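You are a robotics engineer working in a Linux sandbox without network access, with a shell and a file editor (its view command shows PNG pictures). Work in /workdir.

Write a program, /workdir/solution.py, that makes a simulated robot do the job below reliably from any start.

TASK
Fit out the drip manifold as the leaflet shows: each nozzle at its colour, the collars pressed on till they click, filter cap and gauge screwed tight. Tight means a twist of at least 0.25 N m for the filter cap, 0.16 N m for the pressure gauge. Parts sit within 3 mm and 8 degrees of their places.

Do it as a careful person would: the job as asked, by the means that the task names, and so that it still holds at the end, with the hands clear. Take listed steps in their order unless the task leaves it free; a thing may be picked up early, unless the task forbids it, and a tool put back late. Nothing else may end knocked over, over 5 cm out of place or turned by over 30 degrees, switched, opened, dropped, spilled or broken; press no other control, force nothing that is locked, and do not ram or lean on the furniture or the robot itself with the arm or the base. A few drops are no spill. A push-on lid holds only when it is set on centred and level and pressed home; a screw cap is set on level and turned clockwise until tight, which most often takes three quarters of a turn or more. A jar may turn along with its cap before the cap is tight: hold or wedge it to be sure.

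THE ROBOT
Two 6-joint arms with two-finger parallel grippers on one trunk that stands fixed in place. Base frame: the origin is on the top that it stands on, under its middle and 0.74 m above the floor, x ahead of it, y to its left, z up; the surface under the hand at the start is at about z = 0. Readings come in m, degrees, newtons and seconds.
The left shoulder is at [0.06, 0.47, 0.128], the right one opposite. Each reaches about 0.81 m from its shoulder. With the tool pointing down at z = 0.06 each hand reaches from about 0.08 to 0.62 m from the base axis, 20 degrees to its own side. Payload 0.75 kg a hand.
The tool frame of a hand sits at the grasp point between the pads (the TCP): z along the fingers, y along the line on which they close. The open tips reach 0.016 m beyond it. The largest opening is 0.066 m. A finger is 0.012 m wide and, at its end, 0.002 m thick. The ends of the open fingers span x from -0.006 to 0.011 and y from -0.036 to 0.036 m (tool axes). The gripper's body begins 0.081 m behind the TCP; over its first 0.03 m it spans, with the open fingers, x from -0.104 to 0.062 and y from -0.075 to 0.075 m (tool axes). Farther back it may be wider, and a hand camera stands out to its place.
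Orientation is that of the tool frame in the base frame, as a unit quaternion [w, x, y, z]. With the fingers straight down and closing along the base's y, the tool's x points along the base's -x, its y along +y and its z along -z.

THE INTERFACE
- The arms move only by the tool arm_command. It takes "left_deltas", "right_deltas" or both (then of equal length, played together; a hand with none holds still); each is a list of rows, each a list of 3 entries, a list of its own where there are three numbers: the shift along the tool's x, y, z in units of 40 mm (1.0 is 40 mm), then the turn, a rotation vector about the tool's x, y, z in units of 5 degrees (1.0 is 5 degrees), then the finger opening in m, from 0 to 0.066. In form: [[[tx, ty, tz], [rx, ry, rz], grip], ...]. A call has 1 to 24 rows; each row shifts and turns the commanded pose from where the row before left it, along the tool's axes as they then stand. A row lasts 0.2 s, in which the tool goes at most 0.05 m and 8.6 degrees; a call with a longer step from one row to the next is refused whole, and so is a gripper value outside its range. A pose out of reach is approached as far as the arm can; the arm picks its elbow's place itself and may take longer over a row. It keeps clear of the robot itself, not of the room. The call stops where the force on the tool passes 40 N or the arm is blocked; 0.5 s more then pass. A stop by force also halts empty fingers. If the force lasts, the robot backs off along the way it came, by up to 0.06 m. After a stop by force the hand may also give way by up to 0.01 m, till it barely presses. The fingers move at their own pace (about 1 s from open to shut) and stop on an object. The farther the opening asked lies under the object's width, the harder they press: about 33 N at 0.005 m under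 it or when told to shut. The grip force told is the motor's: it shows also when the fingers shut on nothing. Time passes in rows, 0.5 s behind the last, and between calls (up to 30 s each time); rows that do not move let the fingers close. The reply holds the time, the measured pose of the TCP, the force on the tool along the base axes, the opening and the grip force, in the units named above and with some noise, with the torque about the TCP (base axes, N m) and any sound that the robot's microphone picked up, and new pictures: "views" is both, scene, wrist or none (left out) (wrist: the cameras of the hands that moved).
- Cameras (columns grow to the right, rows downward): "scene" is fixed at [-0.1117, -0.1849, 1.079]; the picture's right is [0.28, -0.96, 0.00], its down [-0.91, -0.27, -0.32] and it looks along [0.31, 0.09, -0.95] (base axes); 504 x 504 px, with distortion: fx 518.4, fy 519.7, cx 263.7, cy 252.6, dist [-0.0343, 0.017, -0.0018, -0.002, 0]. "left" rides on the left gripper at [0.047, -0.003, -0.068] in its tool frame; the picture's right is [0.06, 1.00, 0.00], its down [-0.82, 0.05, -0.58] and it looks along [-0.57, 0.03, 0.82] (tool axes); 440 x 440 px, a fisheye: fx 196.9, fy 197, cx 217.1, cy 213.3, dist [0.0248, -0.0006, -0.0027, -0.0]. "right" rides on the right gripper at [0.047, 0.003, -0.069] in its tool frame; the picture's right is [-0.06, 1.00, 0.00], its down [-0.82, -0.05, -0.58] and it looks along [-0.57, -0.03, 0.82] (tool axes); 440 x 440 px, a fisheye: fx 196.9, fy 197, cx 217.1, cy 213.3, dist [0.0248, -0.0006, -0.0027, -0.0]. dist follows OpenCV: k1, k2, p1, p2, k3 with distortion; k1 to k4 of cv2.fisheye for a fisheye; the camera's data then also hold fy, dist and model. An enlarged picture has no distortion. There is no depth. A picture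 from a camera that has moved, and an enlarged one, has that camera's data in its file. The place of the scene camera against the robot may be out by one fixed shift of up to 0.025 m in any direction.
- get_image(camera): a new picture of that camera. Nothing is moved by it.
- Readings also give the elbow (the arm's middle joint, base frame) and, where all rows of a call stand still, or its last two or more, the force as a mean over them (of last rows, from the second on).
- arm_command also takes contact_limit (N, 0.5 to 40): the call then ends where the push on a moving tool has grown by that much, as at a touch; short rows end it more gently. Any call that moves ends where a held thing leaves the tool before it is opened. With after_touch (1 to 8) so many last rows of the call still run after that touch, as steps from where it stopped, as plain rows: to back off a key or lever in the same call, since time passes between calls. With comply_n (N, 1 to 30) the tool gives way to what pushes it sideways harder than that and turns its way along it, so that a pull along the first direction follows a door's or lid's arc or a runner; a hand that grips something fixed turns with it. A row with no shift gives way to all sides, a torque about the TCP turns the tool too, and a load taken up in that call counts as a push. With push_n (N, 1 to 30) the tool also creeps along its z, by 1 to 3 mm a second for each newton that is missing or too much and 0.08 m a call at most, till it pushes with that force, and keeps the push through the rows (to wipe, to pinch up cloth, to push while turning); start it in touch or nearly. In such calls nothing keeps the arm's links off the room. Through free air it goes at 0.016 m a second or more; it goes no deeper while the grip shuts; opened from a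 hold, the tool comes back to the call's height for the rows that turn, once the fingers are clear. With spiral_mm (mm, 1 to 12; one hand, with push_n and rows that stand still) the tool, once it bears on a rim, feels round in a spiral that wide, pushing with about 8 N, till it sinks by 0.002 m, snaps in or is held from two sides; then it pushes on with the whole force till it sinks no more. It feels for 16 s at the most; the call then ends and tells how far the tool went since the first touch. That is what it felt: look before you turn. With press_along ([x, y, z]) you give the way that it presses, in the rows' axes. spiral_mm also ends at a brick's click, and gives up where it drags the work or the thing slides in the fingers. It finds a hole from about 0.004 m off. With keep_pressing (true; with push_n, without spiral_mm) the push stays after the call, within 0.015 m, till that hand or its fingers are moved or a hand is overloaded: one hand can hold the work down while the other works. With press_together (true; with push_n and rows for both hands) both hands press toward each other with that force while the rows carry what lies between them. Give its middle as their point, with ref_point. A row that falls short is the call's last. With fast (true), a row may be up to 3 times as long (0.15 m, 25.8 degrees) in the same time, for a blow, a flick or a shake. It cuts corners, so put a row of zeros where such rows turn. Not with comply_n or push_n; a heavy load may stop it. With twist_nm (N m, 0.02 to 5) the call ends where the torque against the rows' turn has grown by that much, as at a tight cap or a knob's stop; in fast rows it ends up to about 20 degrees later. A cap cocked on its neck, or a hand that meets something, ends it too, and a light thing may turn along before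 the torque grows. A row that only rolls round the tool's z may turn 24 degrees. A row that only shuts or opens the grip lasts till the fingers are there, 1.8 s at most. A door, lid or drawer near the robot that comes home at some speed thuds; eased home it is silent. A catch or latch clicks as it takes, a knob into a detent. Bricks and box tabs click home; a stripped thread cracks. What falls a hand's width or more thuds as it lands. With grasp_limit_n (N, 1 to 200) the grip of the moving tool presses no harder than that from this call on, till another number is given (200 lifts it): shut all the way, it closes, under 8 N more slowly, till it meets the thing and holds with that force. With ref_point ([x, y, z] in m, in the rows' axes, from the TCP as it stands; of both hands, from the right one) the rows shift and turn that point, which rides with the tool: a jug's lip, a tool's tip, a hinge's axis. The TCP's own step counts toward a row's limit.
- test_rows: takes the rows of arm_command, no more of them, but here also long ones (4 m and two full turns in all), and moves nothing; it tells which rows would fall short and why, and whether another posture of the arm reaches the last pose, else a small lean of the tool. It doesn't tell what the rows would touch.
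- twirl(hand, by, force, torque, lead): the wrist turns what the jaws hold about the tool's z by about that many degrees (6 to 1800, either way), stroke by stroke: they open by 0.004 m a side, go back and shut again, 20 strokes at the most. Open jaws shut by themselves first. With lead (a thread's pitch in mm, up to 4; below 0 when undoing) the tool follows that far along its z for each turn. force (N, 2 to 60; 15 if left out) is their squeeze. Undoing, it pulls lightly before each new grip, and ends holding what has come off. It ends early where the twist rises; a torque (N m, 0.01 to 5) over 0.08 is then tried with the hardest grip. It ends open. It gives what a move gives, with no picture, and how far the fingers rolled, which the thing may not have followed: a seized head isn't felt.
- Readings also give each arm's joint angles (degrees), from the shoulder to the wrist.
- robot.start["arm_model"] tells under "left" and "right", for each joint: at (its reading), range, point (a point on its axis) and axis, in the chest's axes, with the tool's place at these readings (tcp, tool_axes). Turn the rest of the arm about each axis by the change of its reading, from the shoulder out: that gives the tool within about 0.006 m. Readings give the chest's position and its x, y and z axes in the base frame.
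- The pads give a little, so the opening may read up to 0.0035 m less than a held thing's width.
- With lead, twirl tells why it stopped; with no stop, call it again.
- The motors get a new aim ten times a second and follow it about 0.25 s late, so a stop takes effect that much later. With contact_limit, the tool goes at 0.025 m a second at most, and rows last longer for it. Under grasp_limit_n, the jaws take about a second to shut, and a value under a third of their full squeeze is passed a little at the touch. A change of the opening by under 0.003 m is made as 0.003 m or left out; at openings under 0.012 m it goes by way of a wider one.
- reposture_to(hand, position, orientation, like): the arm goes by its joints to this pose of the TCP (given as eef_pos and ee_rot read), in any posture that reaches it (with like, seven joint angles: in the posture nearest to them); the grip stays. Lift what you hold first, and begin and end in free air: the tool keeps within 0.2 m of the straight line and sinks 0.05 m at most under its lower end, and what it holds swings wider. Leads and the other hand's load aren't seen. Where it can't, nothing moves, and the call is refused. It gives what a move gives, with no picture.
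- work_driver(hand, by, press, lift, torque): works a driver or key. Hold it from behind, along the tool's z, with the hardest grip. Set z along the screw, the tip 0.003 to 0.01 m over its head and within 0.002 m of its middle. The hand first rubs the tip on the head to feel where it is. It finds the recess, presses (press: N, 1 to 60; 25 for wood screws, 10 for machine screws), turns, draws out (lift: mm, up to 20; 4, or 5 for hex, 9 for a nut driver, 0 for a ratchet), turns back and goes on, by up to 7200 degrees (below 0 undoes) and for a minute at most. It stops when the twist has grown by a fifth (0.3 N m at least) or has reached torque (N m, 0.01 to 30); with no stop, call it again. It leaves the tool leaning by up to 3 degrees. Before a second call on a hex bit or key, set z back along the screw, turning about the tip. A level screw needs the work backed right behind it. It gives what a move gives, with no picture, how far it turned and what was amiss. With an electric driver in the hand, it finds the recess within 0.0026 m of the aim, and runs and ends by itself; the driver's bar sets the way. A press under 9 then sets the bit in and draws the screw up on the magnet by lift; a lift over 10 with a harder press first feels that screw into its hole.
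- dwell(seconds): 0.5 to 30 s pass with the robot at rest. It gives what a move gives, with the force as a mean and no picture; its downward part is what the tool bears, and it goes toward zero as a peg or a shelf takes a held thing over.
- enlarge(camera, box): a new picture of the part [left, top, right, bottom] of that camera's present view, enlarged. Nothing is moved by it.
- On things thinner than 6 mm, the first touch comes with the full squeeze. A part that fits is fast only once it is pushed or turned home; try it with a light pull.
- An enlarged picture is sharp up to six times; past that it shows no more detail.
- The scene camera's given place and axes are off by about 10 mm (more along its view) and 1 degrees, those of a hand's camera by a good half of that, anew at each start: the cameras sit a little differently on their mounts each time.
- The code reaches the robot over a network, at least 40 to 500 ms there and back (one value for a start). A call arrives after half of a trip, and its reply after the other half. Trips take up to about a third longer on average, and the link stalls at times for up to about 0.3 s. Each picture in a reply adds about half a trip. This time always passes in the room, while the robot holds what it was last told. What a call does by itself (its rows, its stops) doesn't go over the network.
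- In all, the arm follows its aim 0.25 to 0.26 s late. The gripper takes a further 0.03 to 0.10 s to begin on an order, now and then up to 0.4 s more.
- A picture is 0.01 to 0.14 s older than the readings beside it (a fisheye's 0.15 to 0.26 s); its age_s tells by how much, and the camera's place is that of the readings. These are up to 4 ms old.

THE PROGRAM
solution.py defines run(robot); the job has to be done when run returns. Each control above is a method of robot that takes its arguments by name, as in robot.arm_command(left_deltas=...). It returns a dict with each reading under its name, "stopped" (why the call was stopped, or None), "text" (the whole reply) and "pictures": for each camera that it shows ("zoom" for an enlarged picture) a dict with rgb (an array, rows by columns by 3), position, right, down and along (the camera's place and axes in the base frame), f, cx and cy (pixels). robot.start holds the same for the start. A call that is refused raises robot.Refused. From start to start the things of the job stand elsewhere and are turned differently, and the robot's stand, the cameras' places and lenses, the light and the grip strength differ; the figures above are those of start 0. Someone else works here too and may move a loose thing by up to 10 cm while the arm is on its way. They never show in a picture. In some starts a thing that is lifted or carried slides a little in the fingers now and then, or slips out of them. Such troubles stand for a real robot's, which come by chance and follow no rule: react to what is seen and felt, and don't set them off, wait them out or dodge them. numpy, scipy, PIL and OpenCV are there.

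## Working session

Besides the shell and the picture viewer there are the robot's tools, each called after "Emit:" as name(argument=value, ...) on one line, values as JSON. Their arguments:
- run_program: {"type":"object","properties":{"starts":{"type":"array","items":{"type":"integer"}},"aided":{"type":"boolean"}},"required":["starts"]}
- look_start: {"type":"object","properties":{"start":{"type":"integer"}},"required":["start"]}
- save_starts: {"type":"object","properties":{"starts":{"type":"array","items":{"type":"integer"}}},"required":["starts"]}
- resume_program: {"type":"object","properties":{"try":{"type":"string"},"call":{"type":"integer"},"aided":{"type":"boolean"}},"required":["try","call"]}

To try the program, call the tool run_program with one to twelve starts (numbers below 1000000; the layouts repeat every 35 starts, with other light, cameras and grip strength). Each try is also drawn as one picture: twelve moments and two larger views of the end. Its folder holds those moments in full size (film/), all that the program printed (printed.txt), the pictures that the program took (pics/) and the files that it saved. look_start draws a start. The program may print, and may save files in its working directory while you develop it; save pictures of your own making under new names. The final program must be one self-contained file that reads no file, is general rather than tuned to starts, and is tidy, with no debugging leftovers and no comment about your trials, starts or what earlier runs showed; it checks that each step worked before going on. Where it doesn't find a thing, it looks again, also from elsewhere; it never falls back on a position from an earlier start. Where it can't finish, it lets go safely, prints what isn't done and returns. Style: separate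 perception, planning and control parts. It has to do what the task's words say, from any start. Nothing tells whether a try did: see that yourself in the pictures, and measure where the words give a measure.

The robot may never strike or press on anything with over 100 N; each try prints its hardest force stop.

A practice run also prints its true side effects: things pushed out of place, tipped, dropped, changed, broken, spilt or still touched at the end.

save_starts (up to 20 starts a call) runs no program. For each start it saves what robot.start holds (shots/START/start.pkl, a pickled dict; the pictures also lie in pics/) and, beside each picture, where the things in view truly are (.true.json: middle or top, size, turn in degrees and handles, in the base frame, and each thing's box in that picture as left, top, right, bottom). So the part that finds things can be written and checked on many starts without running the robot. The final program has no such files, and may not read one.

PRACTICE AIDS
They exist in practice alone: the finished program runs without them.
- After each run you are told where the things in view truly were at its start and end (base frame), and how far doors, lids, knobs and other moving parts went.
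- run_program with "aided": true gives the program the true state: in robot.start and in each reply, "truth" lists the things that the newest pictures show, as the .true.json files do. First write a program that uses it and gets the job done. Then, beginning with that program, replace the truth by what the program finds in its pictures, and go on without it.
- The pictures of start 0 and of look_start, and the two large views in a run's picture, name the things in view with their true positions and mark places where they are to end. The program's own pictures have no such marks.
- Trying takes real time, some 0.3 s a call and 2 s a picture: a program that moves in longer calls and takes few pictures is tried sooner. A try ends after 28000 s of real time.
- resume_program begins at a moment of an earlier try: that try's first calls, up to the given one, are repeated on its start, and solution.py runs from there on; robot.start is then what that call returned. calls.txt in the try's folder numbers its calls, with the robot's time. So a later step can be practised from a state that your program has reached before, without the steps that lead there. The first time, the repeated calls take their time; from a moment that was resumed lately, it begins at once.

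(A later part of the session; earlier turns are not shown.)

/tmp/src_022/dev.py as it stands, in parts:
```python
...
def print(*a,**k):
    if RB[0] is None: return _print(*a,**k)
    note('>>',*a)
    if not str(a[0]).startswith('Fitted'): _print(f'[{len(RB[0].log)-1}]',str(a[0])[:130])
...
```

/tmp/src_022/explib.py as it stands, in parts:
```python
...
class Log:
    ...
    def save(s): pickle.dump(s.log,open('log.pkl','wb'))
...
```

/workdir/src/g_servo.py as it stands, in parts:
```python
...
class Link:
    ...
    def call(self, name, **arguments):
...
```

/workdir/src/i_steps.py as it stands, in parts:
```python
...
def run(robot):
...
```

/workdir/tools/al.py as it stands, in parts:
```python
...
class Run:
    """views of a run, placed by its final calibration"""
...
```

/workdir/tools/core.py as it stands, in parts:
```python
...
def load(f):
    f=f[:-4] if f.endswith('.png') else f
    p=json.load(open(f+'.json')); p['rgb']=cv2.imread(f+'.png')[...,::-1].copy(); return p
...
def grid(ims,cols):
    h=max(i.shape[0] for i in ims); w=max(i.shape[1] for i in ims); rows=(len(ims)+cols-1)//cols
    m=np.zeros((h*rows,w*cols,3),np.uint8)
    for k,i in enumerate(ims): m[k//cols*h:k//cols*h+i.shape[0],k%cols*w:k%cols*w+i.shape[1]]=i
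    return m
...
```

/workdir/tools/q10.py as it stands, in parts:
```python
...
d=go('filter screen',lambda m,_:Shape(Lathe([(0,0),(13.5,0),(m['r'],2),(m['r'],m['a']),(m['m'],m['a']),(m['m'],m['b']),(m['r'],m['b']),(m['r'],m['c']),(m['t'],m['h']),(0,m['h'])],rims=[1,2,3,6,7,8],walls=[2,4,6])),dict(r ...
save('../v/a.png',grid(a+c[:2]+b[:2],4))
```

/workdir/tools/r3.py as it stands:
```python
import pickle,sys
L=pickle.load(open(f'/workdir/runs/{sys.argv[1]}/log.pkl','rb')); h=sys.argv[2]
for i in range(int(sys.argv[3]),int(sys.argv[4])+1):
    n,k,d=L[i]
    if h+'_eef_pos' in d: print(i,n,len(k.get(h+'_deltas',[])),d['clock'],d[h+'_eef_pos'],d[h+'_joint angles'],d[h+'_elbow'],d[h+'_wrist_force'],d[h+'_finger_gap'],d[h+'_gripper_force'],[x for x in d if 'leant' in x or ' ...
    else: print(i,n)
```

Emit:
run_program(starts=[0,1,7,14], aided=true)

```text
start 0: the program ran to its end; ended at 1818 s after 865 calls; force stops 0; side effects: none; picture: runs/023_start0/film.png
truly, at the start (base frame, m): green nozzle middle [0.174, -0.32, 0.026], turned 46.0 degrees; red nozzle middle [0.098, -0.138, 0.026], turned 61.0 degrees; red nozzle middle [0.233, -0.289, 0.026], turned 84.0 degrees; yellow nozzle middle [0.137, -0.267, 0.026], turned -59.0 degrees; green nozzle middle [0.345, -0.355, 0.029], turned -90.0 degrees; yellow nozzle middle [0.271, -0.454, 0.026], turned 20.0 degrees; filter screen middle [0.172, -0.063, 0.031], turned -101.0 degrees; sealing ring middle [0.363, 0.366, 0.019], turned -108.0 degrees; lock collar middle [0.43, -0.002, 0.008], turned 76.0 degrees; lock collar middle [0.418, -0.062, 0.008], turned -120.0 degrees; lock collar middle [0.45, -0.191, 0.008], turned -122.0 degrees; lock collar middle [0.425, -0.264,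 0.008], turned -10.0 degrees; lock collar middle [0.484, -0.324, 0.008], turned -173.0 degrees; lock collar middle [0.409, -0.467, 0.008], turned 35.0 degrees; filter cap middle [0.231, 0.342, 0.024], turned 180.0 degrees; pressure gauge middle [0.49, 0.323, 0.017], turned 148.0 degrees
truly, at the end (base frame, m): green nozzle middle [0.428, 0.17, 0.008], turned 144.0 degrees; red nozzle middle [0.31, -0.021, 0.087], turned 60.0 degrees; red nozzle middle [0.31, -0.067, 0.087], turned 100.0 degrees; yellow nozzle middle [0.31, -0.113, 0.087], turned -57.0 degrees; green nozzle middle [0.31, -0.159, 0.087], turned -11.0 degrees; yellow nozzle middle [0.31, -0.205, 0.087], turned 57.0 degrees; filter screen middle [0.31, 0.165, 0.085], turned -72.0 degrees; sealing ring middle [0.309, 0.166, 0.078], turned -142.0 degrees; lock collar middle [0.31, -0.205, 0.073], turned -66.0 degrees; lock collar middle [0.31, 0.025, 0.073], turned -127.0 degrees; lock collar middle [0.31, -0.021, 0.073], turned -132.0 degrees; lock collar middle [0.31, -0.067, 0.073], turned -24.0 degrees; lock collar middle [0.31, -0.113, 0.073], turned -137.0 degrees; lock collar middle [0.31, -0.159, 0.073], turned 85.0 degrees; filter cap middle [0.31, 0.165, 0.104], turned 165.0 degrees; pressure gauge middle [0.31, 0.088, 0.083], turned 19.0 degrees
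[500] Trying again: the lock collar at outlet 1 does not go on
[501] Letting go: there is no place to set the lock collar down
[761] Trying again: the lock collar at outlet 6 does not go on
[823] Trying again: the lock collar at outlet 6 does not go on
[865] The manifold is fitted out.

start 1: the program ran to its end; ended at 1300 s after 654 calls; force stops 0; side effects: none; picture: runs/023_start1/film.png
truly, at the start (base frame, m): green nozzle middle [0.219, -0.348, 0.029], turned -114.0 degrees; red nozzle middle [0.173, -0.279, 0.008], turned 84.0 degrees; red nozzle middle [0.282, -0.329, 0.029], turned -114.0 degrees; yellow nozzle middle [0.425, -0.475, 0.026], turned -100.0 degrees; green nozzle middle [0.265, -0.368, 0.029], turned -114.0 degrees; yellow nozzle middle [0.317, -0.433, 0.008], turned 66.0 degrees; filter screen middle [0.185, 0.241, 0.031], turned -67.0 degrees; sealing ring middle [0.445, 0.341, 0.019], turned -102.0 degrees; lock collar middle [0.41, 0.0, 0.008], turned -53.0 degrees; lock collar middle [0.429, -0.119, 0.008], turned 41.0 degrees; lock collar middle [0.435, -0.197, 0.008], turned -10.0 degrees; lock collar middle [0.585, -0.28, 0.008], turned 158.0 degrees; lock collar middle [0.464, -0.282, 0.008], turned -121.0 degrees; lock collar middle [0.516, -0.38, 0.008], turned -94.0 degrees; filter cap middle [0.291, 0.383, 0.024], turned -53.0 degrees; pressure gauge middle [0.435, 0.206, 0.018], turned -175.0 degrees
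truly, at the end (base frame, m): green nozzle middle [0.31, 0.025, 0.087], turned 119.0 degrees; red nozzle middle [0.31, -0.067, 0.087], turned -158.0 degrees; red nozzle middle [0.31, -0.021, 0.087], turned -79.0 degrees; yellow nozzle middle [0.31, -0.113, 0.087], turned -36.0 degrees; green nozzle middle [0.31, -0.159, 0.087], turned -99.0 degrees; yellow nozzle middle [0.31, -0.205, 0.087], turned -118.0 degrees; filter screen middle [0.31, 0.165, 0.085], turned -58.0 degrees; sealing ring middle [0.309, 0.165, 0.078], turned -130.0 degrees; lock collar middle [0.31, 0.025, 0.073], turned -48.0 degrees; lock collar middle [0.31, -0.021, 0.073], turned 64.0 degrees; lock collar middle [0.31, -0.067, 0.073], turned 10.0 degrees; lock collar middle [0.31, -0.113, 0.073], turned 155.0 degrees; lock collar middle [0.31, -0.159, 0.073], turned -92.0 degrees; lock collar middle [0.31, -0.205, 0.073], turned -45.0 degrees; filter cap middle [0.31, 0.165, 0.104], turned -110.0 degrees; pressure gauge middle [0.31, 0.088, 0.083], turned 94.0 degrees
[408] Trying again: the fingers did not get hold of the nozzle
[654] The manifold is fitted out.

start 7: the program ran to its end; ended at 1522 s after 636 calls; force stops 0; side effects: none; picture: runs/023_start7/film.png
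truly, at the start (base frame, m): green nozzle middle [0.215, -0.344, 0.026], turned -46.0 degrees; red nozzle middle [0.27, -0.268, 0.015], turned 39.0 degrees; red nozzle middle [0.341, -0.28, 0.026], turned 94.0 degrees; yellow nozzle middle [0.399, -0.364, 0.026], turned -30.0 degrees; green nozzle middle [0.345, -0.355, 0.029], turned -90.0 degrees; yellow nozzle middle [0.438, -0.417, 0.026], turned 17.0 degrees; filter screen middle [0.329, 0.376, 0.031], turned -64.0 degrees; sealing ring middle [0.435, 0.238, 0.019], turned -95.0 degrees; lock collar middle [0.413, -0.058, 0.008], turned -132.0 degrees; lock collar middle [0.452, -0.17, 0.008], turned 75.0 degrees; lock collar middle [0.446, -0.227, 0.008], turned 102.0 degrees; lock collar middle [0.405, -0.283, 0.008], turned -97.0 degrees; lock collar middle [0.473, -0.284, 0.008], turned -114.0 degrees; lock collar middle [0.56, -0.343, 0.008], turned -39.0 degrees; filter cap middle [0.253, 0.389, 0.024], turned 91.0 degrees; pressure gauge middle [0.427, 0.157, 0.025], turned -95.0 degrees
truly, at the end (base frame, m): green nozzle middle [0.31, 0.025, 0.087], turned -169.0 degrees; red nozzle middle [0.31, -0.067, 0.087], turned 126.0 degrees; red nozzle middle [0.31, -0.021, 0.087], turned 126.0 degrees; yellow nozzle middle [0.31, -0.113, 0.087], turned -5.0 degrees; green nozzle middle [0.309, -0.159, 0.087], turned -56.0 degrees; yellow nozzle middle [0.309, -0.205, 0.087], turned 56.0 degrees; filter screen middle [0.31, 0.165, 0.085], turned -95.0 degrees; sealing ring middle [0.31, 0.166, 0.078], turned -127.0 degrees; lock collar middle [0.31, 0.025, 0.073], turned 39.0 degrees; lock collar middle [0.31, -0.021, 0.073], turned 92.0 degrees; lock collar middle [0.31, -0.067, 0.073], turned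 172.0 degrees; lock collar middle [0.31, -0.159, 0.073], turned -68.0 degrees; lock collar middle [0.31, -0.113, 0.073], turned -77.0 degrees; lock collar middle [0.31, -0.205, 0.073], turned -12.0 degrees; filter cap middle [0.31, 0.165, 0.104], turned 61.0 degrees; pressure gauge middle [0.31, 0.088, 0.083], turned -83.0 degrees
[376] Trying again: the fingers did not get hold of the nozzle
[574] Trying again: stopped in row 7 (right hand): the held thing left the tool; the commanded pose is now the measured one
[636] The manifold is fitted out.

start 14: the program ran to its end; ended at 1160 s after 591 calls; force stops 0; side effects: none; picture: runs/023_start14/film.png
truly, at the start (base frame, m): green nozzle middle [0.295, -0.355, 0.029], turned -90.0 degrees; red nozzle middle [0.155, -0.307, 0.026], turned 51.0 degrees; red nozzle middle [0.324, -0.281, 0.015], turned 155.0 degrees; yellow nozzle middle [0.227, -0.392, 0.026], turned -135.0 degrees; yellow nozzle middle [0.365, -0.467, 0.026], turned -141.0 degrees; filter screen middle [0.562, 0.326, 0.031], turned -30.0 degrees; sealing ring middle [0.365, 0.377, 0.019], turned -71.0 degrees; lock collar middle [0.435, -0.004, 0.008], turned -122.0 degrees; lock collar middle [0.456, -0.125, 0.008], turned -65.0 degrees; lock collar middle [0.393, -0.196, 0.008], turned -132.0 degrees; lock collar middle [0.46, -0.177, 0.008], turned 4.0 degrees; lock collar middle [0.481, -0.319, 0.008], turned -92.0 degrees; lock collar middle [0.552, -0.348, 0.008], turned 86.0 degrees; filter cap middle [0.267, 0.361, 0.024], turned 152.0 degrees; pressure gauge middle [0.423, 0.178, 0.017], turned 81.0 degrees; nozzle block middle [0.32, -0.355, 0.008], turned -90.0 degrees
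truly, at the end (base frame, m): red nozzle middle [0.31, -0.021, 0.087], turned -55.0 degrees; red nozzle middle [0.31, -0.067, 0.087], turned -131.0 degrees; yellow nozzle middle [0.31, -0.113, 0.087], turned -101.0 degrees; green nozzle middle [0.31, -0.159, 0.087], turned 115.0 degrees; yellow nozzle middle [0.31, -0.205, 0.087], turned -90.0 degrees; filter screen middle [0.31, 0.165, 0.085], turned -68.0 degrees; sealing ring middle [0.309, 0.165, 0.078], turned -97.0 degrees; lock collar middle [0.31, -0.021, 0.073], turned -36.0 degrees; lock collar middle [0.31, -0.067, 0.073], turned -108.0 degrees; lock collar middle [0.31, -0.113, 0.073], turned 45.0 degrees; lock collar middle [0.31, -0.159, 0.073], turned -63.0 degrees; lock collar middle [0.31, -0.205, 0.073], turned 117.0 degrees; filter cap middle [0.31, 0.165, 0.104], turned 132.0 degrees; pressure gauge middle [0.31, 0.088, 0.083], turned 72.0 degrees; nozzle block middle [0.32, -0.355, 0.008], turned -90.0 degrees; parts board middle [0.377, 0.343, 0.009], turned -71.0 degrees
[467] Trying again: a lock collar is no longer where it was
[591] The manifold is fitted out.
```

```bash
cd /workdir; awk -F'[][]' '$2>=440 && $2<=560' runs/023_start0/trace.txt | cut -c1-200 | head -70
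```

```text
[440] recognise lock collar 0.81 130 0.94 [430.26  -6.45   7.6 ] 0.32
[445] pick miss [ 0.69 -0.7   1.04] [ 49.  48.  57.   7.  66. 146.]
[447] gap 29.00 22.2
[450] held 0.86 109 [-0.99 -0.33 -1.96  0.49 -1.02  0.11]
[450] bench 0.64 336 [ 0.41 -0.24  0.38]
[464] sink 33.8(0.6,-1) 31.5(0.7,1) 28.2(0.5,-1) 25.9(1.6,1) 23.8(1.4,1) 19.2(1.3,1) 16.4(1.5,8) 10.5(0.3,-1) 7.2(1.0,2) 6.3(1.6,2) 6.1(1.8,7)
[468] held 0.77 108 [-0.67 -0.04 -0.15  0.45 -3.83  0.12]
[468] bench 0.59 205 [ 0.42 -0.61  0.21]
[478] sink 34.3(1.0,-0) 30.5(0.3,-1) 25.4(0.4,-0) 20.7(0.8,-2) 12.7(1.1,-1) 5.5(0.1,-0) 3.7(0.9,6)
[481] held 0.79 78 [ -1.67  -0.09  -0.92   0.08 -10.85   0.03]
[483] held 0.69 78 [ 0.57 -0.04 -0.03  0.26  1.92  0.13]
[483] bench 0.47 82 [ 1.3  -1.23 -0.04]
[499] sink 33.9(1.5,-1) 30.5(0.5,-1) 27.5(0.3,-1) 24.2(0.2,-1) 18.1(0.4,-1) 12.4(0.2,-2) 7.3(0.6,4) 5.9(2.0,5) 5.3(1.7,1) 5.3(1.8,4)
[500] >> Trying again: the lock collar at outlet 1 does not go on
[501] >> Letting go: there is no place to set the lock collar down
[503] !! thud None
[507] recognise lock collar 0.00 0 0.00 [314.29 -68.46   8.  ] 0.00
[508] recognise lock collar 0.00 0 0.00 [ 308.84 -127.12   24.31] 0.00
[509] recognise lock collar 0.73 11 0.00 [ 315.68 -172.28   14.76] 87.00
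[510] recognise lock collar 0.00 0 0.00 [314.29  -6.51   8.  ] 0.00
[511] recognise lock collar 0.68 27 1.00 [302.8  156.31  24.32] 0.09
[512] recognise lock collar 0.00 0 0.00 [312.35  77.7    8.  ] 0.00
[513] recognise lock collar 0.77 140 0.47 [274.45 -13.77  16.37] 91.33
[516] recognise lock collar 0.88 140 0.96 [ 81.73 -66.55  14.57] 89.57
[516] == lock collar at outlet 1 right [417.05 -67.17   8.32] 0.07 lean 0.00
[518] recognise lock collar 0.82 144 0.93 [417.91 -67.01   7.76] 0.33
[522] pick miss [-0.01 -1.07 -0.93] [ 49.  44.  61.   0.  75. -92.]
[524] gap 28.80 22.0
[527] held 0.81 111 [-1.21 -0.24 -1.49 -0.39 -0.42 -0.  ]
[527] bench 0.60 270 [-0.04 -0.5  -0.17]
[539] sink 30.9(0.7,-0) 26.6(0.4,0) 25.4(0.9,0) 19.9(1.4,0) 15.8(0.4,-2) 10.0(1.0,0) 4.8(0.7,-0) 3.0(0.6,-1) 0.3(0.5,-0)
[540] !! snap None
[540] press 16 [ 1.   1.5 13.1] [309.98  20.94  64.34]
[544] on seat 0.81 114 [ 0.14  0.11  0.49  0.25  0.58 -0.  ]
[544] >> Fitted: lock collar at outlet 1
[544] == lock collar at outlet 2 right [ 447.73 -196.12    7.73] 0.29 lean 0.00
[546] recognise lock collar 0.80 145 0.94 [ 448.42 -196.03    8.13] 0.55
[550] pick miss [-0.1   0.13 -1.05] [ 35.  31.  84.  -0.  64. -64.]
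[552] gap 29.00 22.4
[555] held 0.81 114 [ 0.   -0.13  0.04 -0.51 -0.46 -0.  ]
[555] bench 0.53 224 [-0.25 -0.52 -0.02]
```

View /workdir/runs/023_start0/film.png

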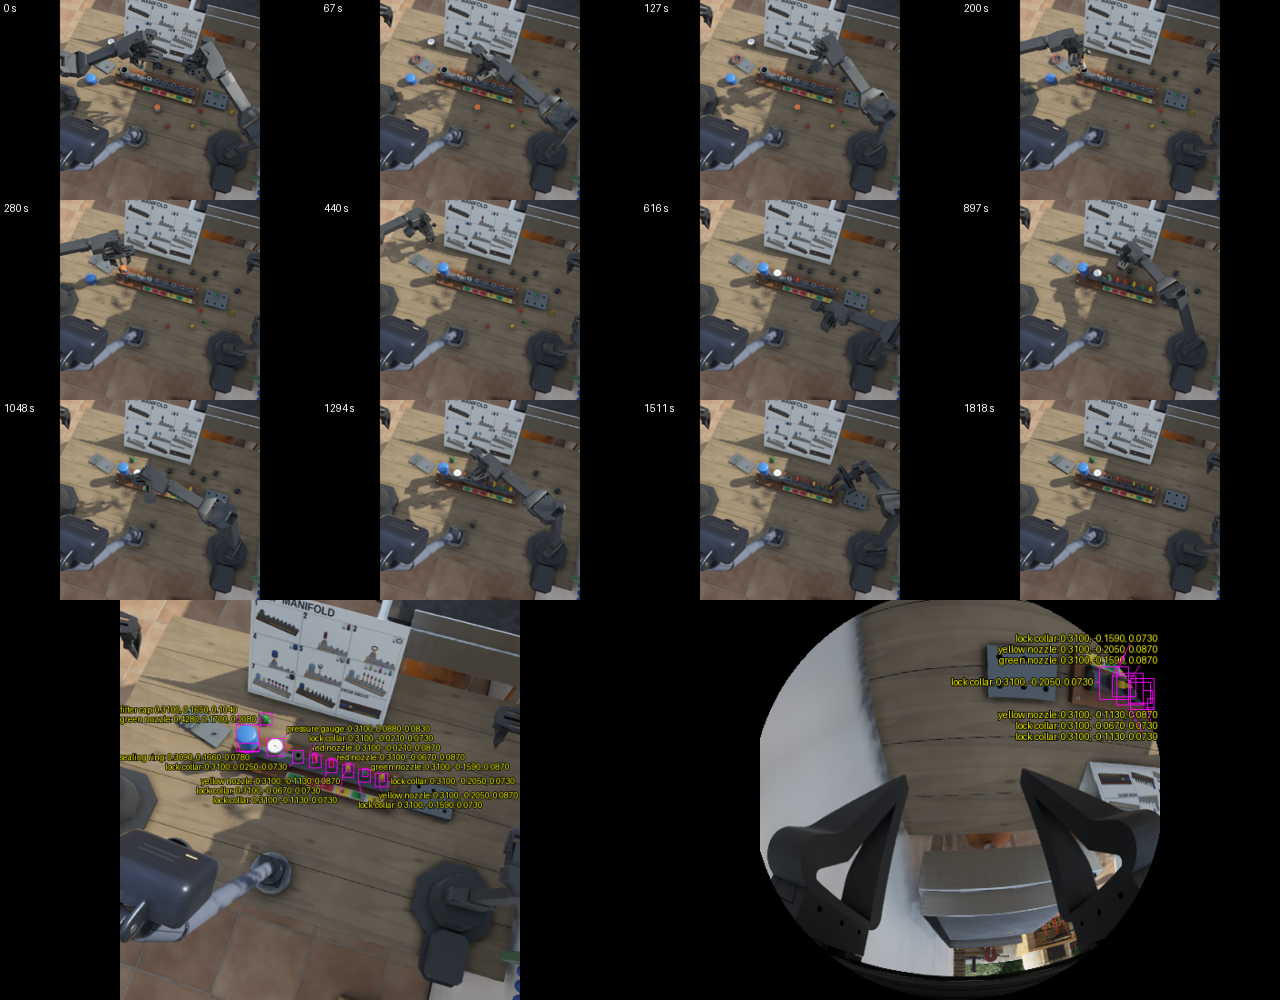

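```bash
cd /workdir/tools && cat > pv.py <<'E'
# pv.py run cols size call... : montage of the pictures taken at these calls
exec(open('al.py').read())
R=Run(sys.argv[1]); cols,size=int(sys.argv[2]),int(sys.argv[3]); ims=[]
for c in map(int,sys.argv[4:]):
    i=min(range(len(R.pics)),key=lambda i:abs(R.pics[i]['call']-c)); im=cv2.resize(np.clip(load(R.pics[i]['file'])['rgb']*1.5,0,255).astype(np.uint8),(size,size),interpolation=cv2.INTER_AREA)
    cv2.putText(im,str(R.pics[i]['call']),(4,16),0,.55,(255,255,0),1); ims.append(im)
save('../v/a.png',grid(ims,cols))
E
python pv.py 023_start0 4 360 450 468 481 483 527 544 && python r3.py 023_start0 right 451 503 | cut -c1-170; awk -F'[][]' '$2>=735 && $2<=870' ../runs/023_start0/trace.txt | grep -v recognise | cut -c1-200
```

```text
451 arm_command 9 919.2 [0.311, 0.0193, 0.1377] [59.6, 31.5, 0.0, 62.8, 9.5, 73.5, 149.0] [0.1649, -0.2909, 0.353] [3.2, 4.6, 1.4] 0.029 22.1 [] 
452 arm_command 5 920.9 [0.3097, 0.02, 0.1382] [59.6, 31.4, 0.0, 62.8, 9.8, 73.5, 148.8] [0.1649, -0.2909, 0.353] [-0.4, -0.7, -0.4] 0.029 21.7 [] 
453 arm_command 8 923.1 [0.3102, 0.0199, 0.1256] [59.6, 31.7, 0.0, 64.9, 9.8, 71.0, 148.2] [0.1648, -0.2898, 0.352] [-2.4, -2.0, -1.4] 0.029 22.4 [] 
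454 arm_command 7 925.3 [0.31, 0.0197, 0.12] [59.6, 31.8, 0.0, 65.8, 9.9, 70.1, 147.7] [0.1658, -0.2899, 0.352] [-1.3, -1.3, -2.2] 0.029 22.0 [] 
455 arm_command 7 927.4 [0.3109, 0.0204, 0.1177] [59.6, 31.8, 0.0, 66.2, 9.8, 69.3, 147.6] [0.1658, -0.2899, 0.352] [-1.1, -1.6, 0.0] 0.029 22.2 [] 
456 arm_command 7 929.4 [0.3107, 0.0199, 0.1143] [59.6, 32.0, 0.0, 66.4, 9.7, 69.2, 147.5] [0.1661, -0.289, 0.3508] [-0.8, -1.0, -2.2] 0.029 21.9 [] 
457 arm_command 7 931.5 [0.3113, 0.0214, 0.112] [59.6, 32.2, 0.0, 66.5, 9.8, 68.6, 147.5] [0.1659, -0.2881, 0.3501] [0.2, -1.6, -0.5] 0.029 22.6 [] 
458 arm_command 7 933.5 [0.3113, 0.0213, 0.1099] [59.6, 32.4, 0.0, 66.6, 9.7, 68.5, 147.3] [0.1671, -0.2882, 0.349] [0.9, 0.9, -0.5] 0.029 22.2 [] 
459 arm_command 8 935.8 [0.3114, 0.0212, 0.1053] [59.7, 32.8, 0.0, 66.8, 9.7, 68.1, 147.2] [0.167, -0.2871, 0.3478] [1.8, 2.0, -0.4] 0.029 21.8 [] 
460 arm_command 8 938.1 [0.3103, 0.0217, 0.1026] [59.7, 32.9, 0.0, 67.2, 9.9, 67.7, 146.8] [0.167, -0.286, 0.348] [0.6, 1.0, 6.6] 0.029 22.7 [] 
461 arm_command 8 940.3 [0.3102, 0.0205, 0.0966] [59.8, 33.2, 0.0, 67.8, 9.4, 67.2, 146.9] [0.1681, -0.285, 0.3471] [-2.5, -3.2, -2.4] 0.029 22.5 [] 
462 arm_command 8 942.6 [0.3102, 0.0214, 0.0933] [60.0, 33.4, 0.0, 68.0, 9.2, 66.7, 147.1] [0.168, -0.284, 0.3462] [-1.7, -3.4, 0.5] 0.029 22.3 [] 
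463 arm_command 8 944.8 [0.3101, 0.0219, 0.0923] [60.1, 33.4, 0.0, 68.1, 9.1, 66.4, 146.9] [0.167, -0.284, 0.3461] [-3.1, -4.7, 1.0] 0.029 22.8 [] 
464 arm_command 8 947.1 [0.31, 0.0221, 0.0921] [60.1, 33.3, 0.0, 68.4, 8.9, 66.1, 146.6] [0.167, -0.284, 0.3461] [-2.2, -2.9, 5.2] 0.029 22.2 [] 
465 arm_command 18 951.4 [0.309, 0.0213, 0.1571] [59.9, 31.5, 0.0, 59.2, 9.3, 77.0, 149.3] [0.1641, -0.2911, 0.3531] [-1.6, -2.0, -2.7] 0.029 22.0 [] 
466 arm_command 24 957.0 [0.3061, 0.0234, 0.1557] [64.2, 35.6, 0.0, 51.4, -1.9, 84.8, -13.5] [0.1569, -0.2689, 0.3371] [-1.8, -4.8, -0.9] 0.029 22.5 [] 
467 arm_command 20 961.6 [0.3042, 0.0239, 0.1575] [67.0, 38.2, 0.0, 46.6, -9.1, 89.6, -113.4] [0.1509, -0.256, 0.3271] [-3.0, -4.2, -2.4] 0.029 22.3 [] 
468 enlarge
469 arm_command 10 964.9 [0.3034, 0.024, 0.1326] [68.4, 37.0, 0.0, 54.0, -13.0, 83.0, -110.6] [0.1441, -0.2582, 0.3322] [0.1, 1.2, -0.2] 0.029 22.3 [] 
470 arm_command 8 967.1 [0.3039, 0.0229, 0.1207] [68.3, 37.2, 0.0, 56.0, -12.9, 81.1, -110.2] [0.1451, -0.2579, 0.331] [-0.2, 0.2, 0.3] 0.029 22.7 [] 
471 arm_command 5 968.8 [0.3038, 0.0234, 0.1205] [68.3, 37.2, 0.0, 56.1, -12.8, 81.0, -110.4] [0.1451, -0.2579, 0.331] [0.8, 1.3, 0.5] 0.029 22.5 [] 
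472 arm_command 7 970.9 [0.3026, 0.0228, 0.1155] [68.3, 37.2, 0.0, 56.8, -12.6, 80.4, -110.5] [0.1451, -0.257, 0.3312] [0.2, 1.7, 0.4] 0.029 22.6 [] 
473 arm_command 7 972.9 [0.3037, 0.0232, 0.1117] [68.3, 37.2, 0.0, 57.6, -12.8, 79.4, -110.5] [0.1451, -0.257, 0.3312] [-0.8, -0.7, -0.7] 0.029 22.9 [] 
474 arm_command 7 975.0 [0.3036, 0.0227, 0.1066] [68.3, 37.3, 0.0, 58.4, -12.9, 78.6, -110.6] [0.1451, -0.2571, 0.33] [-0.5, -1.9, 0.0] 0.029 22.8 [] 
475 arm_command 7 977.0 [0.3035, 0.0222, 0.1019] [68.3, 37.5, 0.0, 59.1, -13.0, 77.9, -110.2] [0.1451, -0.2571, 0.33] [-1.3, -2.9, -1.7] 0.029 22.6 [] 
476 arm_command 8 979.3 [0.3032, 0.022, 0.0939] [68.3, 37.6, 0.0, 60.4, -13.0, 76.5, -110.1] [0.1449, -0.256, 0.3288] [-1.7, -1.6, -0.2] 0.029 21.7 [] 
477 arm_command 8 981.5 [0.3035, 0.0229, 0.0866] [68.3, 37.8, 0.0, 61.5, -13.4, 74.8, -110.1] [0.1451, -0.2549, 0.329] [0.1, 1.0, 0.1] 0.0288 22.0 [] 
478 arm_command 7 983.6 [0.3041, 0.0231, 0.0847] [68.4, 37.7, 0.0, 62.1, -13.9, 74.1, -110.6] [0.145, -0.256, 0.3291] [-0.5, -2.0, 6.8] 0.0288 23.2 [] 
479 arm_command 18 987.9 [0.3027, 0.023, 0.1537] [68.4, 36.9, 0.0, 50.2, -13.0, 87.0, -111.7] [0.1438, -0.258, 0.3321] [-1.9, -5.6, -2.0] 0.0288 22.8 [] 
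480 arm_command 13 991.2 [0.306, 0.0208, 0.1521] [64.2, 27.7, 0.0, 66.6, -2.4, 68.9, -164.8] [0.144, -0.2968, 0.366] [2.5, 5.2, 0.9] 0.0288 22.1 [] 
481 enlarge
482 arm_command 13 995.3 [0.3027, 0.0219, 0.153] [71.4, 30.1, 0.0, 64.5, -22.5, 73.3, -114.1] [0.1241, -0.2788, 0.358] [0.1, -0.6, -0.9] 0.0288 21.8 [] 
483 enlarge
484 arm_command 10 998.8 [0.303, 0.0198, 0.1309] [70.8, 30.9, 0.0, 66.8, -21.2, 71.2, -113.8] [0.1271, -0.2762, 0.3551] [0.6, -0.3, -0.4] 0.0288 22.3 [] 
485 arm_command 8 1001.0 [0.3042, 0.0214, 0.1156] [70.8, 31.9, 0.0, 68.1, -21.7, 69.2, -112.8] [0.1288, -0.273, 0.351] [0.0, 0.9, -0.2] 0.0288 22.1 [] 
486 arm_command 5 1002.7 [0.3035, 0.0198, 0.1153] [70.8, 31.9, 0.0, 68.1, -21.5, 69.6, -113.2] [0.1288, -0.273, 0.351] [-0.5, 0.5, -0.1] 0.0288 22.4 [] 
487 arm_command 5 1004.4 [0.3032, 0.02, 0.116] [70.8, 31.9, 0.0, 68.0, -21.4, 69.7, -113.8] [0.1288, -0.273, 0.351] [-0.8, -0.9, -0.6] 0.0288 22.1 [] 
488 arm_command 5 1006.0 [0.3044, 0.021, 0.116] [70.8, 31.9, 0.0, 68.2, -21.8, 69.2, -114.2] [0.1288, -0.273, 0.351] [1.5, 2.9, 0.8] 0.0288 21.7 [] 
489 arm_command 5 1007.7 [0.3035, 0.0202, 0.1157] [70.8, 31.9, 0.0, 68.2, -21.6, 69.4, -114.2] [0.1288, -0.273, 0.351] [1.9, 2.9, 0.9] 0.0288 22.4 [] 
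490 arm_command 7 1009.7 [0.3028, 0.0191, 0.1123] [70.8, 31.9, 0.0, 68.8, -21.5, 69.1, -114.1] [0.1288, -0.273, 0.351] [-0.3, -1.1, -0.4] 0.0288 22.2 [] 
491 arm_command 7 1011.8 [0.3041, 0.0203, 0.1088] [70.8, 32.0, 0.0, 69.2, -21.9, 68.2, -114.0] [0.129, -0.272, 0.351] [-0.4, -2.0, 0.1] 0.0288 21.7 [] 
492 arm_command 7 1013.9 [0.3037, 0.0204, 0.1058] [70.8, 32.2, 0.0, 69.6, -21.8, 67.6, -114.1] [0.129, -0.2717, 0.35] [0.4, -0.5, 0.0] 0.0288 22.2 [] 
493 arm_command 7 1015.9 [0.3038, 0.0199, 0.1025] [70.8, 32.3, 0.0, 70.0, -22.0, 67.2, -113.9] [0.129, -0.271, 0.3502] [0.4, -0.6, -0.4] 0.0288 22.3 [] 
494 arm_command 8 1018.2 [0.3041, 0.0198, 0.0964] [70.8, 32.6, 0.0, 70.7, -22.2, 66.3, -113.5] [0.1302, -0.27, 0.349] [0.5, 0.4, -0.1] 0.0288 22.2 [] 
495 arm_command 8 1020.4 [0.3037, 0.0197, 0.0907] [70.8, 32.8, 0.0, 71.4, -22.3, 65.4, -113.2] [0.1301, -0.269, 0.3481] [0.1, 1.9, -0.7] 0.0288 22.1 [] 
496 arm_command 8 1022.7 [0.3043, 0.0198, 0.0855] [70.9, 33.1, 0.0, 72.1, -23.0, 64.5, -112.7] [0.1299, -0.268, 0.3468] [-0.2, 0.7, 5.4] 0.0286 22.8 [] 
497 arm_command 8 1024.9 [0.3046, 0.0213, 0.0841] [71.0, 33.1, 0.0, 72.5, -23.4, 63.5, -112.5] [0.1299, -0.268, 0.3468] [-0.2, 1.7, 6.0] 0.0288 21.8 [] 
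498 arm_command 8 1027.2 [0.3043, 0.021, 0.0834] [71.1, 33.0, 0.0, 72.9, -23.8, 63.2, -112.2] [0.129, -0.268, 0.3472] [-0.4, -0.8, 2.1] 0.0286 22.1 [] 
499 arm_command 7 1029.3 [0.3042, 0.021, 0.0833] [71.2, 32.9, 0.0, 73.2, -24.4, 62.9, -112.3] [0.1289, -0.2679, 0.348] [0.2, 3.5, 5.4] 0.0286 22.0 [] 
500 arm_command 18 1033.7 [0.303, 0.0208, 0.1498] [70.8, 30.7, 0.0, 63.7, -20.9, 74.4, -115.2] [0.1271, -0.2772, 0.356] [-0.1, 2.4, -0.6] 0.0286 21.8 [] 
501 arm_command 11 1036.6 [0.3028, 0.021, 0.179] [70.9, 30.5, 0.0, 58.3, -20.3, 79.5, -117.7] [0.1269, -0.2781, 0.3559] [-0.2, 1.6, -0.3] 0.0286 21.5 [] 
502 dwell 0 1039.7 [0.3029, 0.0212, 0.1794] [70.9, 30.5, 0.0, 58.4, -20.4, 79.4, -117.7] [0.1269, -0.2781, 0.3559] [0.7, 2.8, 0.4] 0.0286 22.1 [] 
503 arm_command 2 1040.9 [0.3026, 0.0213, 0.1795] [70.9, 30.4, 0.0, 58.4, -20.3, 79.5, -117.7] [0.1271, -0.278, 0.3571] [-0.6, -0.8, -1.9] 0.0376 0.1 [] 
[735] held 0.77 113 [ 0.15  0.08 -0.34  0.05  0.26  0.06]
[735] bench 0.74 127 [0.67 0.57 0.81]
[745] sink 34.5(0.6,-1) 30.9(0.1,-0) 26.9(0.2,-0) 22.8(0.5,-1) 16.9(0.4,0) 8.9(0.4,-1) 6.4(0.3,8) 6.2(0.2,12)
[748] held 0.88 111 [ 0.46 -0.26  0.39  0.37  2.96  0.41]
[748] bench 0.56 228 [0.26 0.54 0.37]
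[760] sink 34.2(1.1,-0) 30.0(0.4,0) 24.3(0.7,-0) 17.7(0.7,-0) 14.5(2.0,-1) 7.1(0.7,3) 6.4(1.5,16)
[761] >> Trying again: the lock collar at outlet 6 does not go on
[765] held 0.74 113 [-0.45  0.11  1.75 -0.16  1.5  -0.16]
[769] sink 6.6(0.5,-0) 1.8(0.3,-1) -1.3(0.2,-1)
[772] == lock collar at outlet 6 right [ 168.62 -212.64   13.77] 89.69 lean 48.00
[778] pick miss [-0.89 -0.81  0.04] [ 84.  22. 112. -24.  82. 154.]
[780] gap 28.30 22.9
[784] held 0.82 114 [-0.36 -0.21  0.19 -0.44 -0.12 -0.49]
[784] bench 0.43 111 [ 1.08 -0.57  0.01]
[795] sink 34.2(0.4,0) 31.0(0.7,0) 26.5(0.5,-0) 22.7(0.5,-0) 16.6(0.3,-0) 10.0(0.3,1) 7.0(0.9,7) 6.8(1.0,14)
[798] held 0.83 113 [-0.12  0.02 -0.27 -0.07 -1.33 -0.08]
[798] bench 0.62 114 [ 0.88 -0.73  0.03]
[809] sink 33.0(0.1,-2) 30.1(0.3,-1) 26.3(0.6,-1) 24.2(0.4,0) 18.6(1.0,-1) 17.3(2.2,8)
[813] held 0.82 113 [-0.03  0.   -0.    0.08 -0.13  0.1 ]
[813] bench 0.75 125 [0.78 0.22 0.5 ]
[822] sink 33.3(0.3,1) 29.2(0.7,1) 25.3(0.5,-0) 22.0(0.3,-1) 14.1(0.7,-0) 7.1(0.5,-1) 6.9(0.5,11)
[823] >> Trying again: the lock collar at outlet 6 does not go on
[826] held 0.75 114 [-0.08 -0.02  0.07  0.07 -0.44  0.08]
[831] sink 8.3(0.6,2) 4.2(0.9,1) -0.3(0.8,3)
[834] == lock collar at outlet 6 right [ 447.68 -235.33   14.7 ] 90.18 lean 48.00
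[840] pick miss [-0.63  0.   -0.32] [ 46.  43.  73. -33.  91. 133.]
[842] gap 28.30 22.4
[846] held 0.83 111 [-0.8  -0.13  1.01 -0.35 -0.84 -0.4 ]
[846] bench 0.54 207 [0.66 0.58 0.76]
[857] sink 33.3(0.8,0) 28.8(1.0,-2) 24.5(0.5,0) 18.1(0.2,0) 11.0(0.8,0) 6.5(0.9,6) -0.1(1.2,1)
[858] press 16 [ 0.1 -2.1 15.8] [ 308.23 -208.01   66.73]
[860] !! snap None
[860] press 26 [-3.  -5.3 26.6] [ 308.2  -208.5    65.56]
[864] on seat 0.69 107 [ 0.26 -0.19  0.62  0.3   0.01  0.  ]
[864] >> Fitted: lock collar at outlet 6
[865] >> The manifold is fitted out.
[865] cpu 82.67
```

View /workdir/v/a.png

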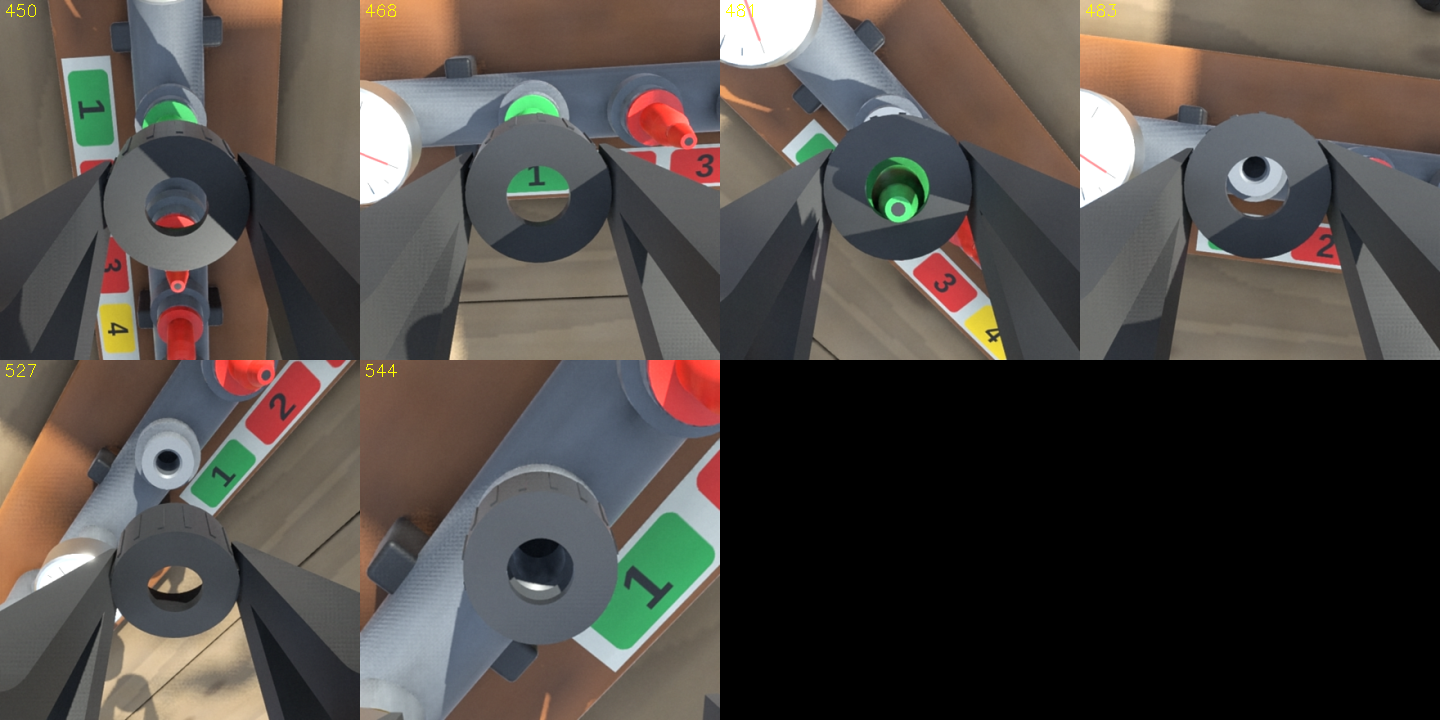

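```bash
cd /workdir && for r in 022_start2 022_start3 023_start1 023_start7 023_start14 023_start0; do echo $r; awk '/== lock collar/{c=1} c&&/sink/{n=split($0,a," "); s=""; for(i=3;i<=n;i++){split(a[i],b,"("); if(b[1]<20) s=s" "a[i]}; printf "  %s%s\n",a[1],s}' runs/$r/trace.txt | head -7; done; grep -h -B5 -A9 "did not get hold" runs/023_start{1,7}/trace.txt | cut -c1-170; grep -h "calibrated" runs/02[23]*/trace.txt
```

```text
022_start2
  [433] 14.9(0.5,-1) 7.5(0.4,0) -1.0(0.5,1)
  [462] 15.2(0.9,2) 8.6(0.3,1) 2.1(0.4,1) -0.2(0.2,2)
  [492] 18.0(0.9,-1) 10.8(0.5,0) 5.4(0.3,-0) 1.6(0.7,-1) -0.1(0.4,-1)
  [517] 16.2(1.1,-0) 8.9(0.7,-0) 3.6(0.3,-0) -0.1(0.3,-0)
  [548] 15.8(0.3,0) 8.5(1.2,1) 2.7(0.4,0) -0.6(0.4,-0)
  [574] 12.4(0.2,0) 5.7(0.3,-1) 0.3(0.8,-0)
022_start3
  [411] 15.8(0.5,1) 11.1(0.4,-0) 6.9(1.1,3) 1.9(0.6,1) 2.1(0.7,1) 0.3(0.1,0)
  [446] 18.7(1.3,-0) 14.4(0.7,1) 11.3(1.3,0) 7.2(0.4,-1) 2.0(0.5,2) -0.2(0.4,-1)
  [475] 15.6(0.7,1) 9.5(0.4,0) 3.3(0.5,0) 0.9(0.3,1) 0.4(0.4,1)
  [502] 14.7(0.6,1) 8.0(0.4,1) 2.0(0.6,0) -0.2(0.5,-1)
  [535] 16.6(0.3,3) 10.6(0.8,2) 4.2(0.2,3) 0.1(0.0,1)
  [564] 18.6(0.7,2) 11.3(0.0,-0) 5.6(0.2,0) 0.5(0.6,-0)
023_start1
  [483] 17.5(1.1,2) 11.1(1.1,-2) 5.2(0.2,0) 1.8(0.6,1) -0.1(0.3,0)
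  [521] 18.9(0.5,1) 12.6(0.7,1) 6.1(0.8,1) 1.3(1.1,1) 1.1(0.5,-0) 1.0(0.8,0) -0.3(0.7,3)
  [548] 17.8(0.6,-2) 10.9(1.6,-0) 2.5(0.3,0) -0.4(0.8,0)
  [581] 14.7(1.3,-0) 6.7(1.6,-1) -0.9(1.7,4)
  [613] 16.6(0.0,0) 9.9(0.9,1) 3.7(1.7,0) 0.8(1.0,1)
  [646] 18.6(1.1,0) 12.7(2.2,1) 6.3(2.0,0) 3.5(2.4,2) 0.6(2.1,-0)
023_start7
  [427] 15.2(0.3,-1) 10.8(0.6,-1) 6.8(0.5,-0) 3.6(0.8,-3) 1.1(0.7,-1) 1.3(0.8,-1) 0.1(0.9,-0)
  [457] 18.0(0.4,1) 13.4(0.6,-0) 8.7(0.8,-0) 5.6(1.7,1) 1.6(1.0,0) 0.5(0.8,-1)
  [476] 12.5(0.9,1) 6.7(0.2,0) 1.3(0.7,-1) -0.1(0.1,0)
  [509] 17.0(0.2,-1) 10.5(0.2,-1) 5.3(0.7,-0) 0.2(0.4,-0)
  [537] 17.1(0.7,2) 11.1(0.6,2) 5.2(0.6,2) -0.5(0.2,2)
  [555] 17.5(1.0,-0) 11.6(0.3,-0) 5.2(0.6,0) 0.8(0.4,-0)
  [601] 15.1(0.5,-1) 8.8(0.7,-2) 2.6(0.7,-2) 0.7(0.7,-1)
023_start14
  [428] 18.4(0.8,-0) 13.8(0.7,0) 8.5(0.4,-1) 4.2(1.0,1) 1.1(1.0,1) 0.4(1.0,-1)
  [458] 18.9(0.8,1) 13.5(0.2,1) 8.3(0.5,-0) 2.9(0.2,2) 1.0(0.6,-0) -0.6(0.4,1)
  [499] 18.1(1.3,-1) 12.2(0.7,-0) 5.8(0.2,-0) 1.5(1.2,-1) -0.6(0.7,-1)
  [526] 15.4(1.0,-0) 8.6(1.0,0) 3.8(1.2,0) -0.1(0.8,2)
  [556] 16.2(0.4,-1) 11.5(0.9,-0) 6.5(0.3,-1) 1.6(0.6,-1) 1.1(0.6,-0) 0.8(0.5,-0)
  [585] 16.0(0.6,-1) 10.0(0.2,-0) 4.6(0.5,-1) 1.4(0.5,0) 0.4(0.4,-1)
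023_start0
  [464] 19.2(1.3,1) 16.4(1.5,8) 10.5(0.3,-1) 7.2(1.0,2) 6.3(1.6,2) 6.1(1.8,7)
  [478] 12.7(1.1,-1) 5.5(0.1,-0) 3.7(0.9,6)
  [499] 18.1(0.4,-1) 12.4(0.2,-2) 7.3(0.6,4) 5.9(2.0,5) 5.3(1.7,1) 5.3(1.8,4)
  [539] 19.9(1.4,0) 15.8(0.4,-2) 10.0(1.0,0) 4.8(0.7,-0) 3.0(0.6,-1) 0.3(0.5,-0)
  [567] 17.3(0.5,1) 11.3(0.3,2) 6.3(0.7,4) 5.6(0.9,7)
  [582] 16.9(0.7,1) 9.8(0.5,2) 3.2(0.5,2) -0.0(0.3,2)
  [621] 16.8(1.8,-1) 10.4(1.5,1) 6.4(1.0,1) 5.7(1.8,5) 5.6(1.8,4) 5.2(1.7,4)
[396] >> Fitted: yellow nozzle at outlet 4
[396] == red nozzle at outlet 3 right [ 163.25 -277.32    8.28] 101.43 lean 60.00
[398] recognise nozzle 0.83 156 0.87 [ 164.19 -278.27    7.86] 102.89
[404] pick miss [-0.62 -0.21 -0.28] [ 96.   6. 142. -41.  64. 149.]
[406] gap 19.40 22.4
[408] >> Trying again: the fingers did not get hold of the nozzle
[409] == red nozzle at outlet 3 right [ 164.19 -278.27    7.86] 102.89 lean 60.00
[412] recognise nozzle 0.79 185 0.84 [ 162.7  -278.22    7.97] 102.39
[416] pick miss [-0.79 -0.7   0.62] [ 96.   7. 142. -40.  63. -30.]
[418] gap 10.80 22.5
[422] held 0.50 144 [ 1.59 -0.03  2.91 -0.4  -0.71  0.69]
[422] bench 0.62 788 [-0.33 -0.29  0.25]
[428] sink 14.9(0.4,-0) 12.0(0.7,1) 10.6(1.9,2) 5.6(2.5,-2) -0.1(2.2,3)
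[431] on seat 0.70 155 [ 0.24 -0.35  0.05 -0.55 -0.26 -0.  ]
[431] >> Fitted: red nozzle at outlet 3
--
[366] >> Fitted: yellow nozzle at outlet 6
[366] == red nozzle at outlet 3 right [ 266.83 -261.93   14.44] 68.01 lean 60.00
[368] recognise nozzle 0.92 153 0.95 [ 265.35 -261.66   14.02] 68.43
[372] pick miss [0.45 0.87 0.55] [ 50.   4. 128.  -8.  54. 132.]
[374] gap 19.80 23.1
[376] >> Trying again: the fingers did not get hold of the nozzle
[377] == red nozzle at outlet 3 right [ 265.35 -261.66   14.02] 68.43 lean 60.00
[380] recognise nozzle 0.92 175 0.81 [ 263.78 -261.3    14.19] 67.30
[384] pick miss [ 0.35  0.18 -0.48] [ 55.   1. 132. -16.  47. -32.]
[386] gap 10.60 20.7
[390] held 0.84 148 [ 0.82  0.21  0.81 -0.32 -2.5   0.52]
[390] bench 0.74 525 [-0.81 -0.03 -1.11]
[397] sink 18.4(0.3,-0) 14.6(0.2,-0) 11.1(0.5,1) 7.2(0.1,-1) 1.6(0.2,-1) 0.4(0.5,0)
[400] on seat 0.89 160 [-0.27 -0.32  0.31  0.27  0.57 -0.  ]
[400] >> Fitted: red nozzle at outlet 3
[59] calibrated [318.75 -85.92   0.  ] 18 1.29 [0.84, 0.85]
[59] calibrated [308.95 -93.95   0.  ] 18 1.76 [0.82, 0.86]
[59] calibrated [309.55 -93.66   0.  ] 18 1.21 [0.86, 0.86]
[59] calibrated [302.19 -90.48   0.  ] 18 1.35 [0.83, 0.85]
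[59] calibrated [307.09 -88.95   0.  ] 18 1.44 [0.82, 0.9]
[59] calibrated [304.05 -83.84   0.  ] 18 1.29 [0.83, 0.89]
```

```bash
cd /workdir/tools && cat > chk.py <<'E'
# chk.py run... : last true place of each part (from all truths in an aided run) against its seat
import pickle,sys,glob,numpy as np
for r in sys.argv[1:]:
  for d in sorted(glob.glob(f'/workdir/runs/{r}')):
    L=pickle.load(open(d+'/log.pkl','rb')); seen={}
    for i,(n,k,x) in enumerate(L):
        for t in x.get('truth') or []:
            c=t.get('centre')
            if c and c[2]>.06 and any(w in t['name'] for w in('nozzle','collar')) and 'block' not in t['name']: seen[(t['name'].split()[-1],round(c[1]/.046))]=(i,t['name'],c)
    print(d.split('/')[-1],[(i,n.split()[0][0],round(c[1]*1e3),round(c[2]*1e3)) for key,(i,n,c) in sorted(seen.items())])
E
python chk.py 023_start14; tail -3 ../runs/023_start14/trace.txt
```

```text
023_start14 [(591, 'l', -205, 73), (591, 'l', -159, 73), (591, 'l', -113, 73), (591, 'l', -67, 73), (591, 'l', -21, 73), (591, 'l', 25, 73), (388, 'g', -241, 143), (591, 'y', -205, 87), (591, 'g', -159, 87), (591, 'y', -113, 87), (591, 'r', -67, 87), (591, 'r', -21, 87), (591, 'g', 25, 87)]
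[590] >> Fitted: lock collar at outlet 6
[591] >> The manifold is fitted out.
[591] cpu 65.55
```

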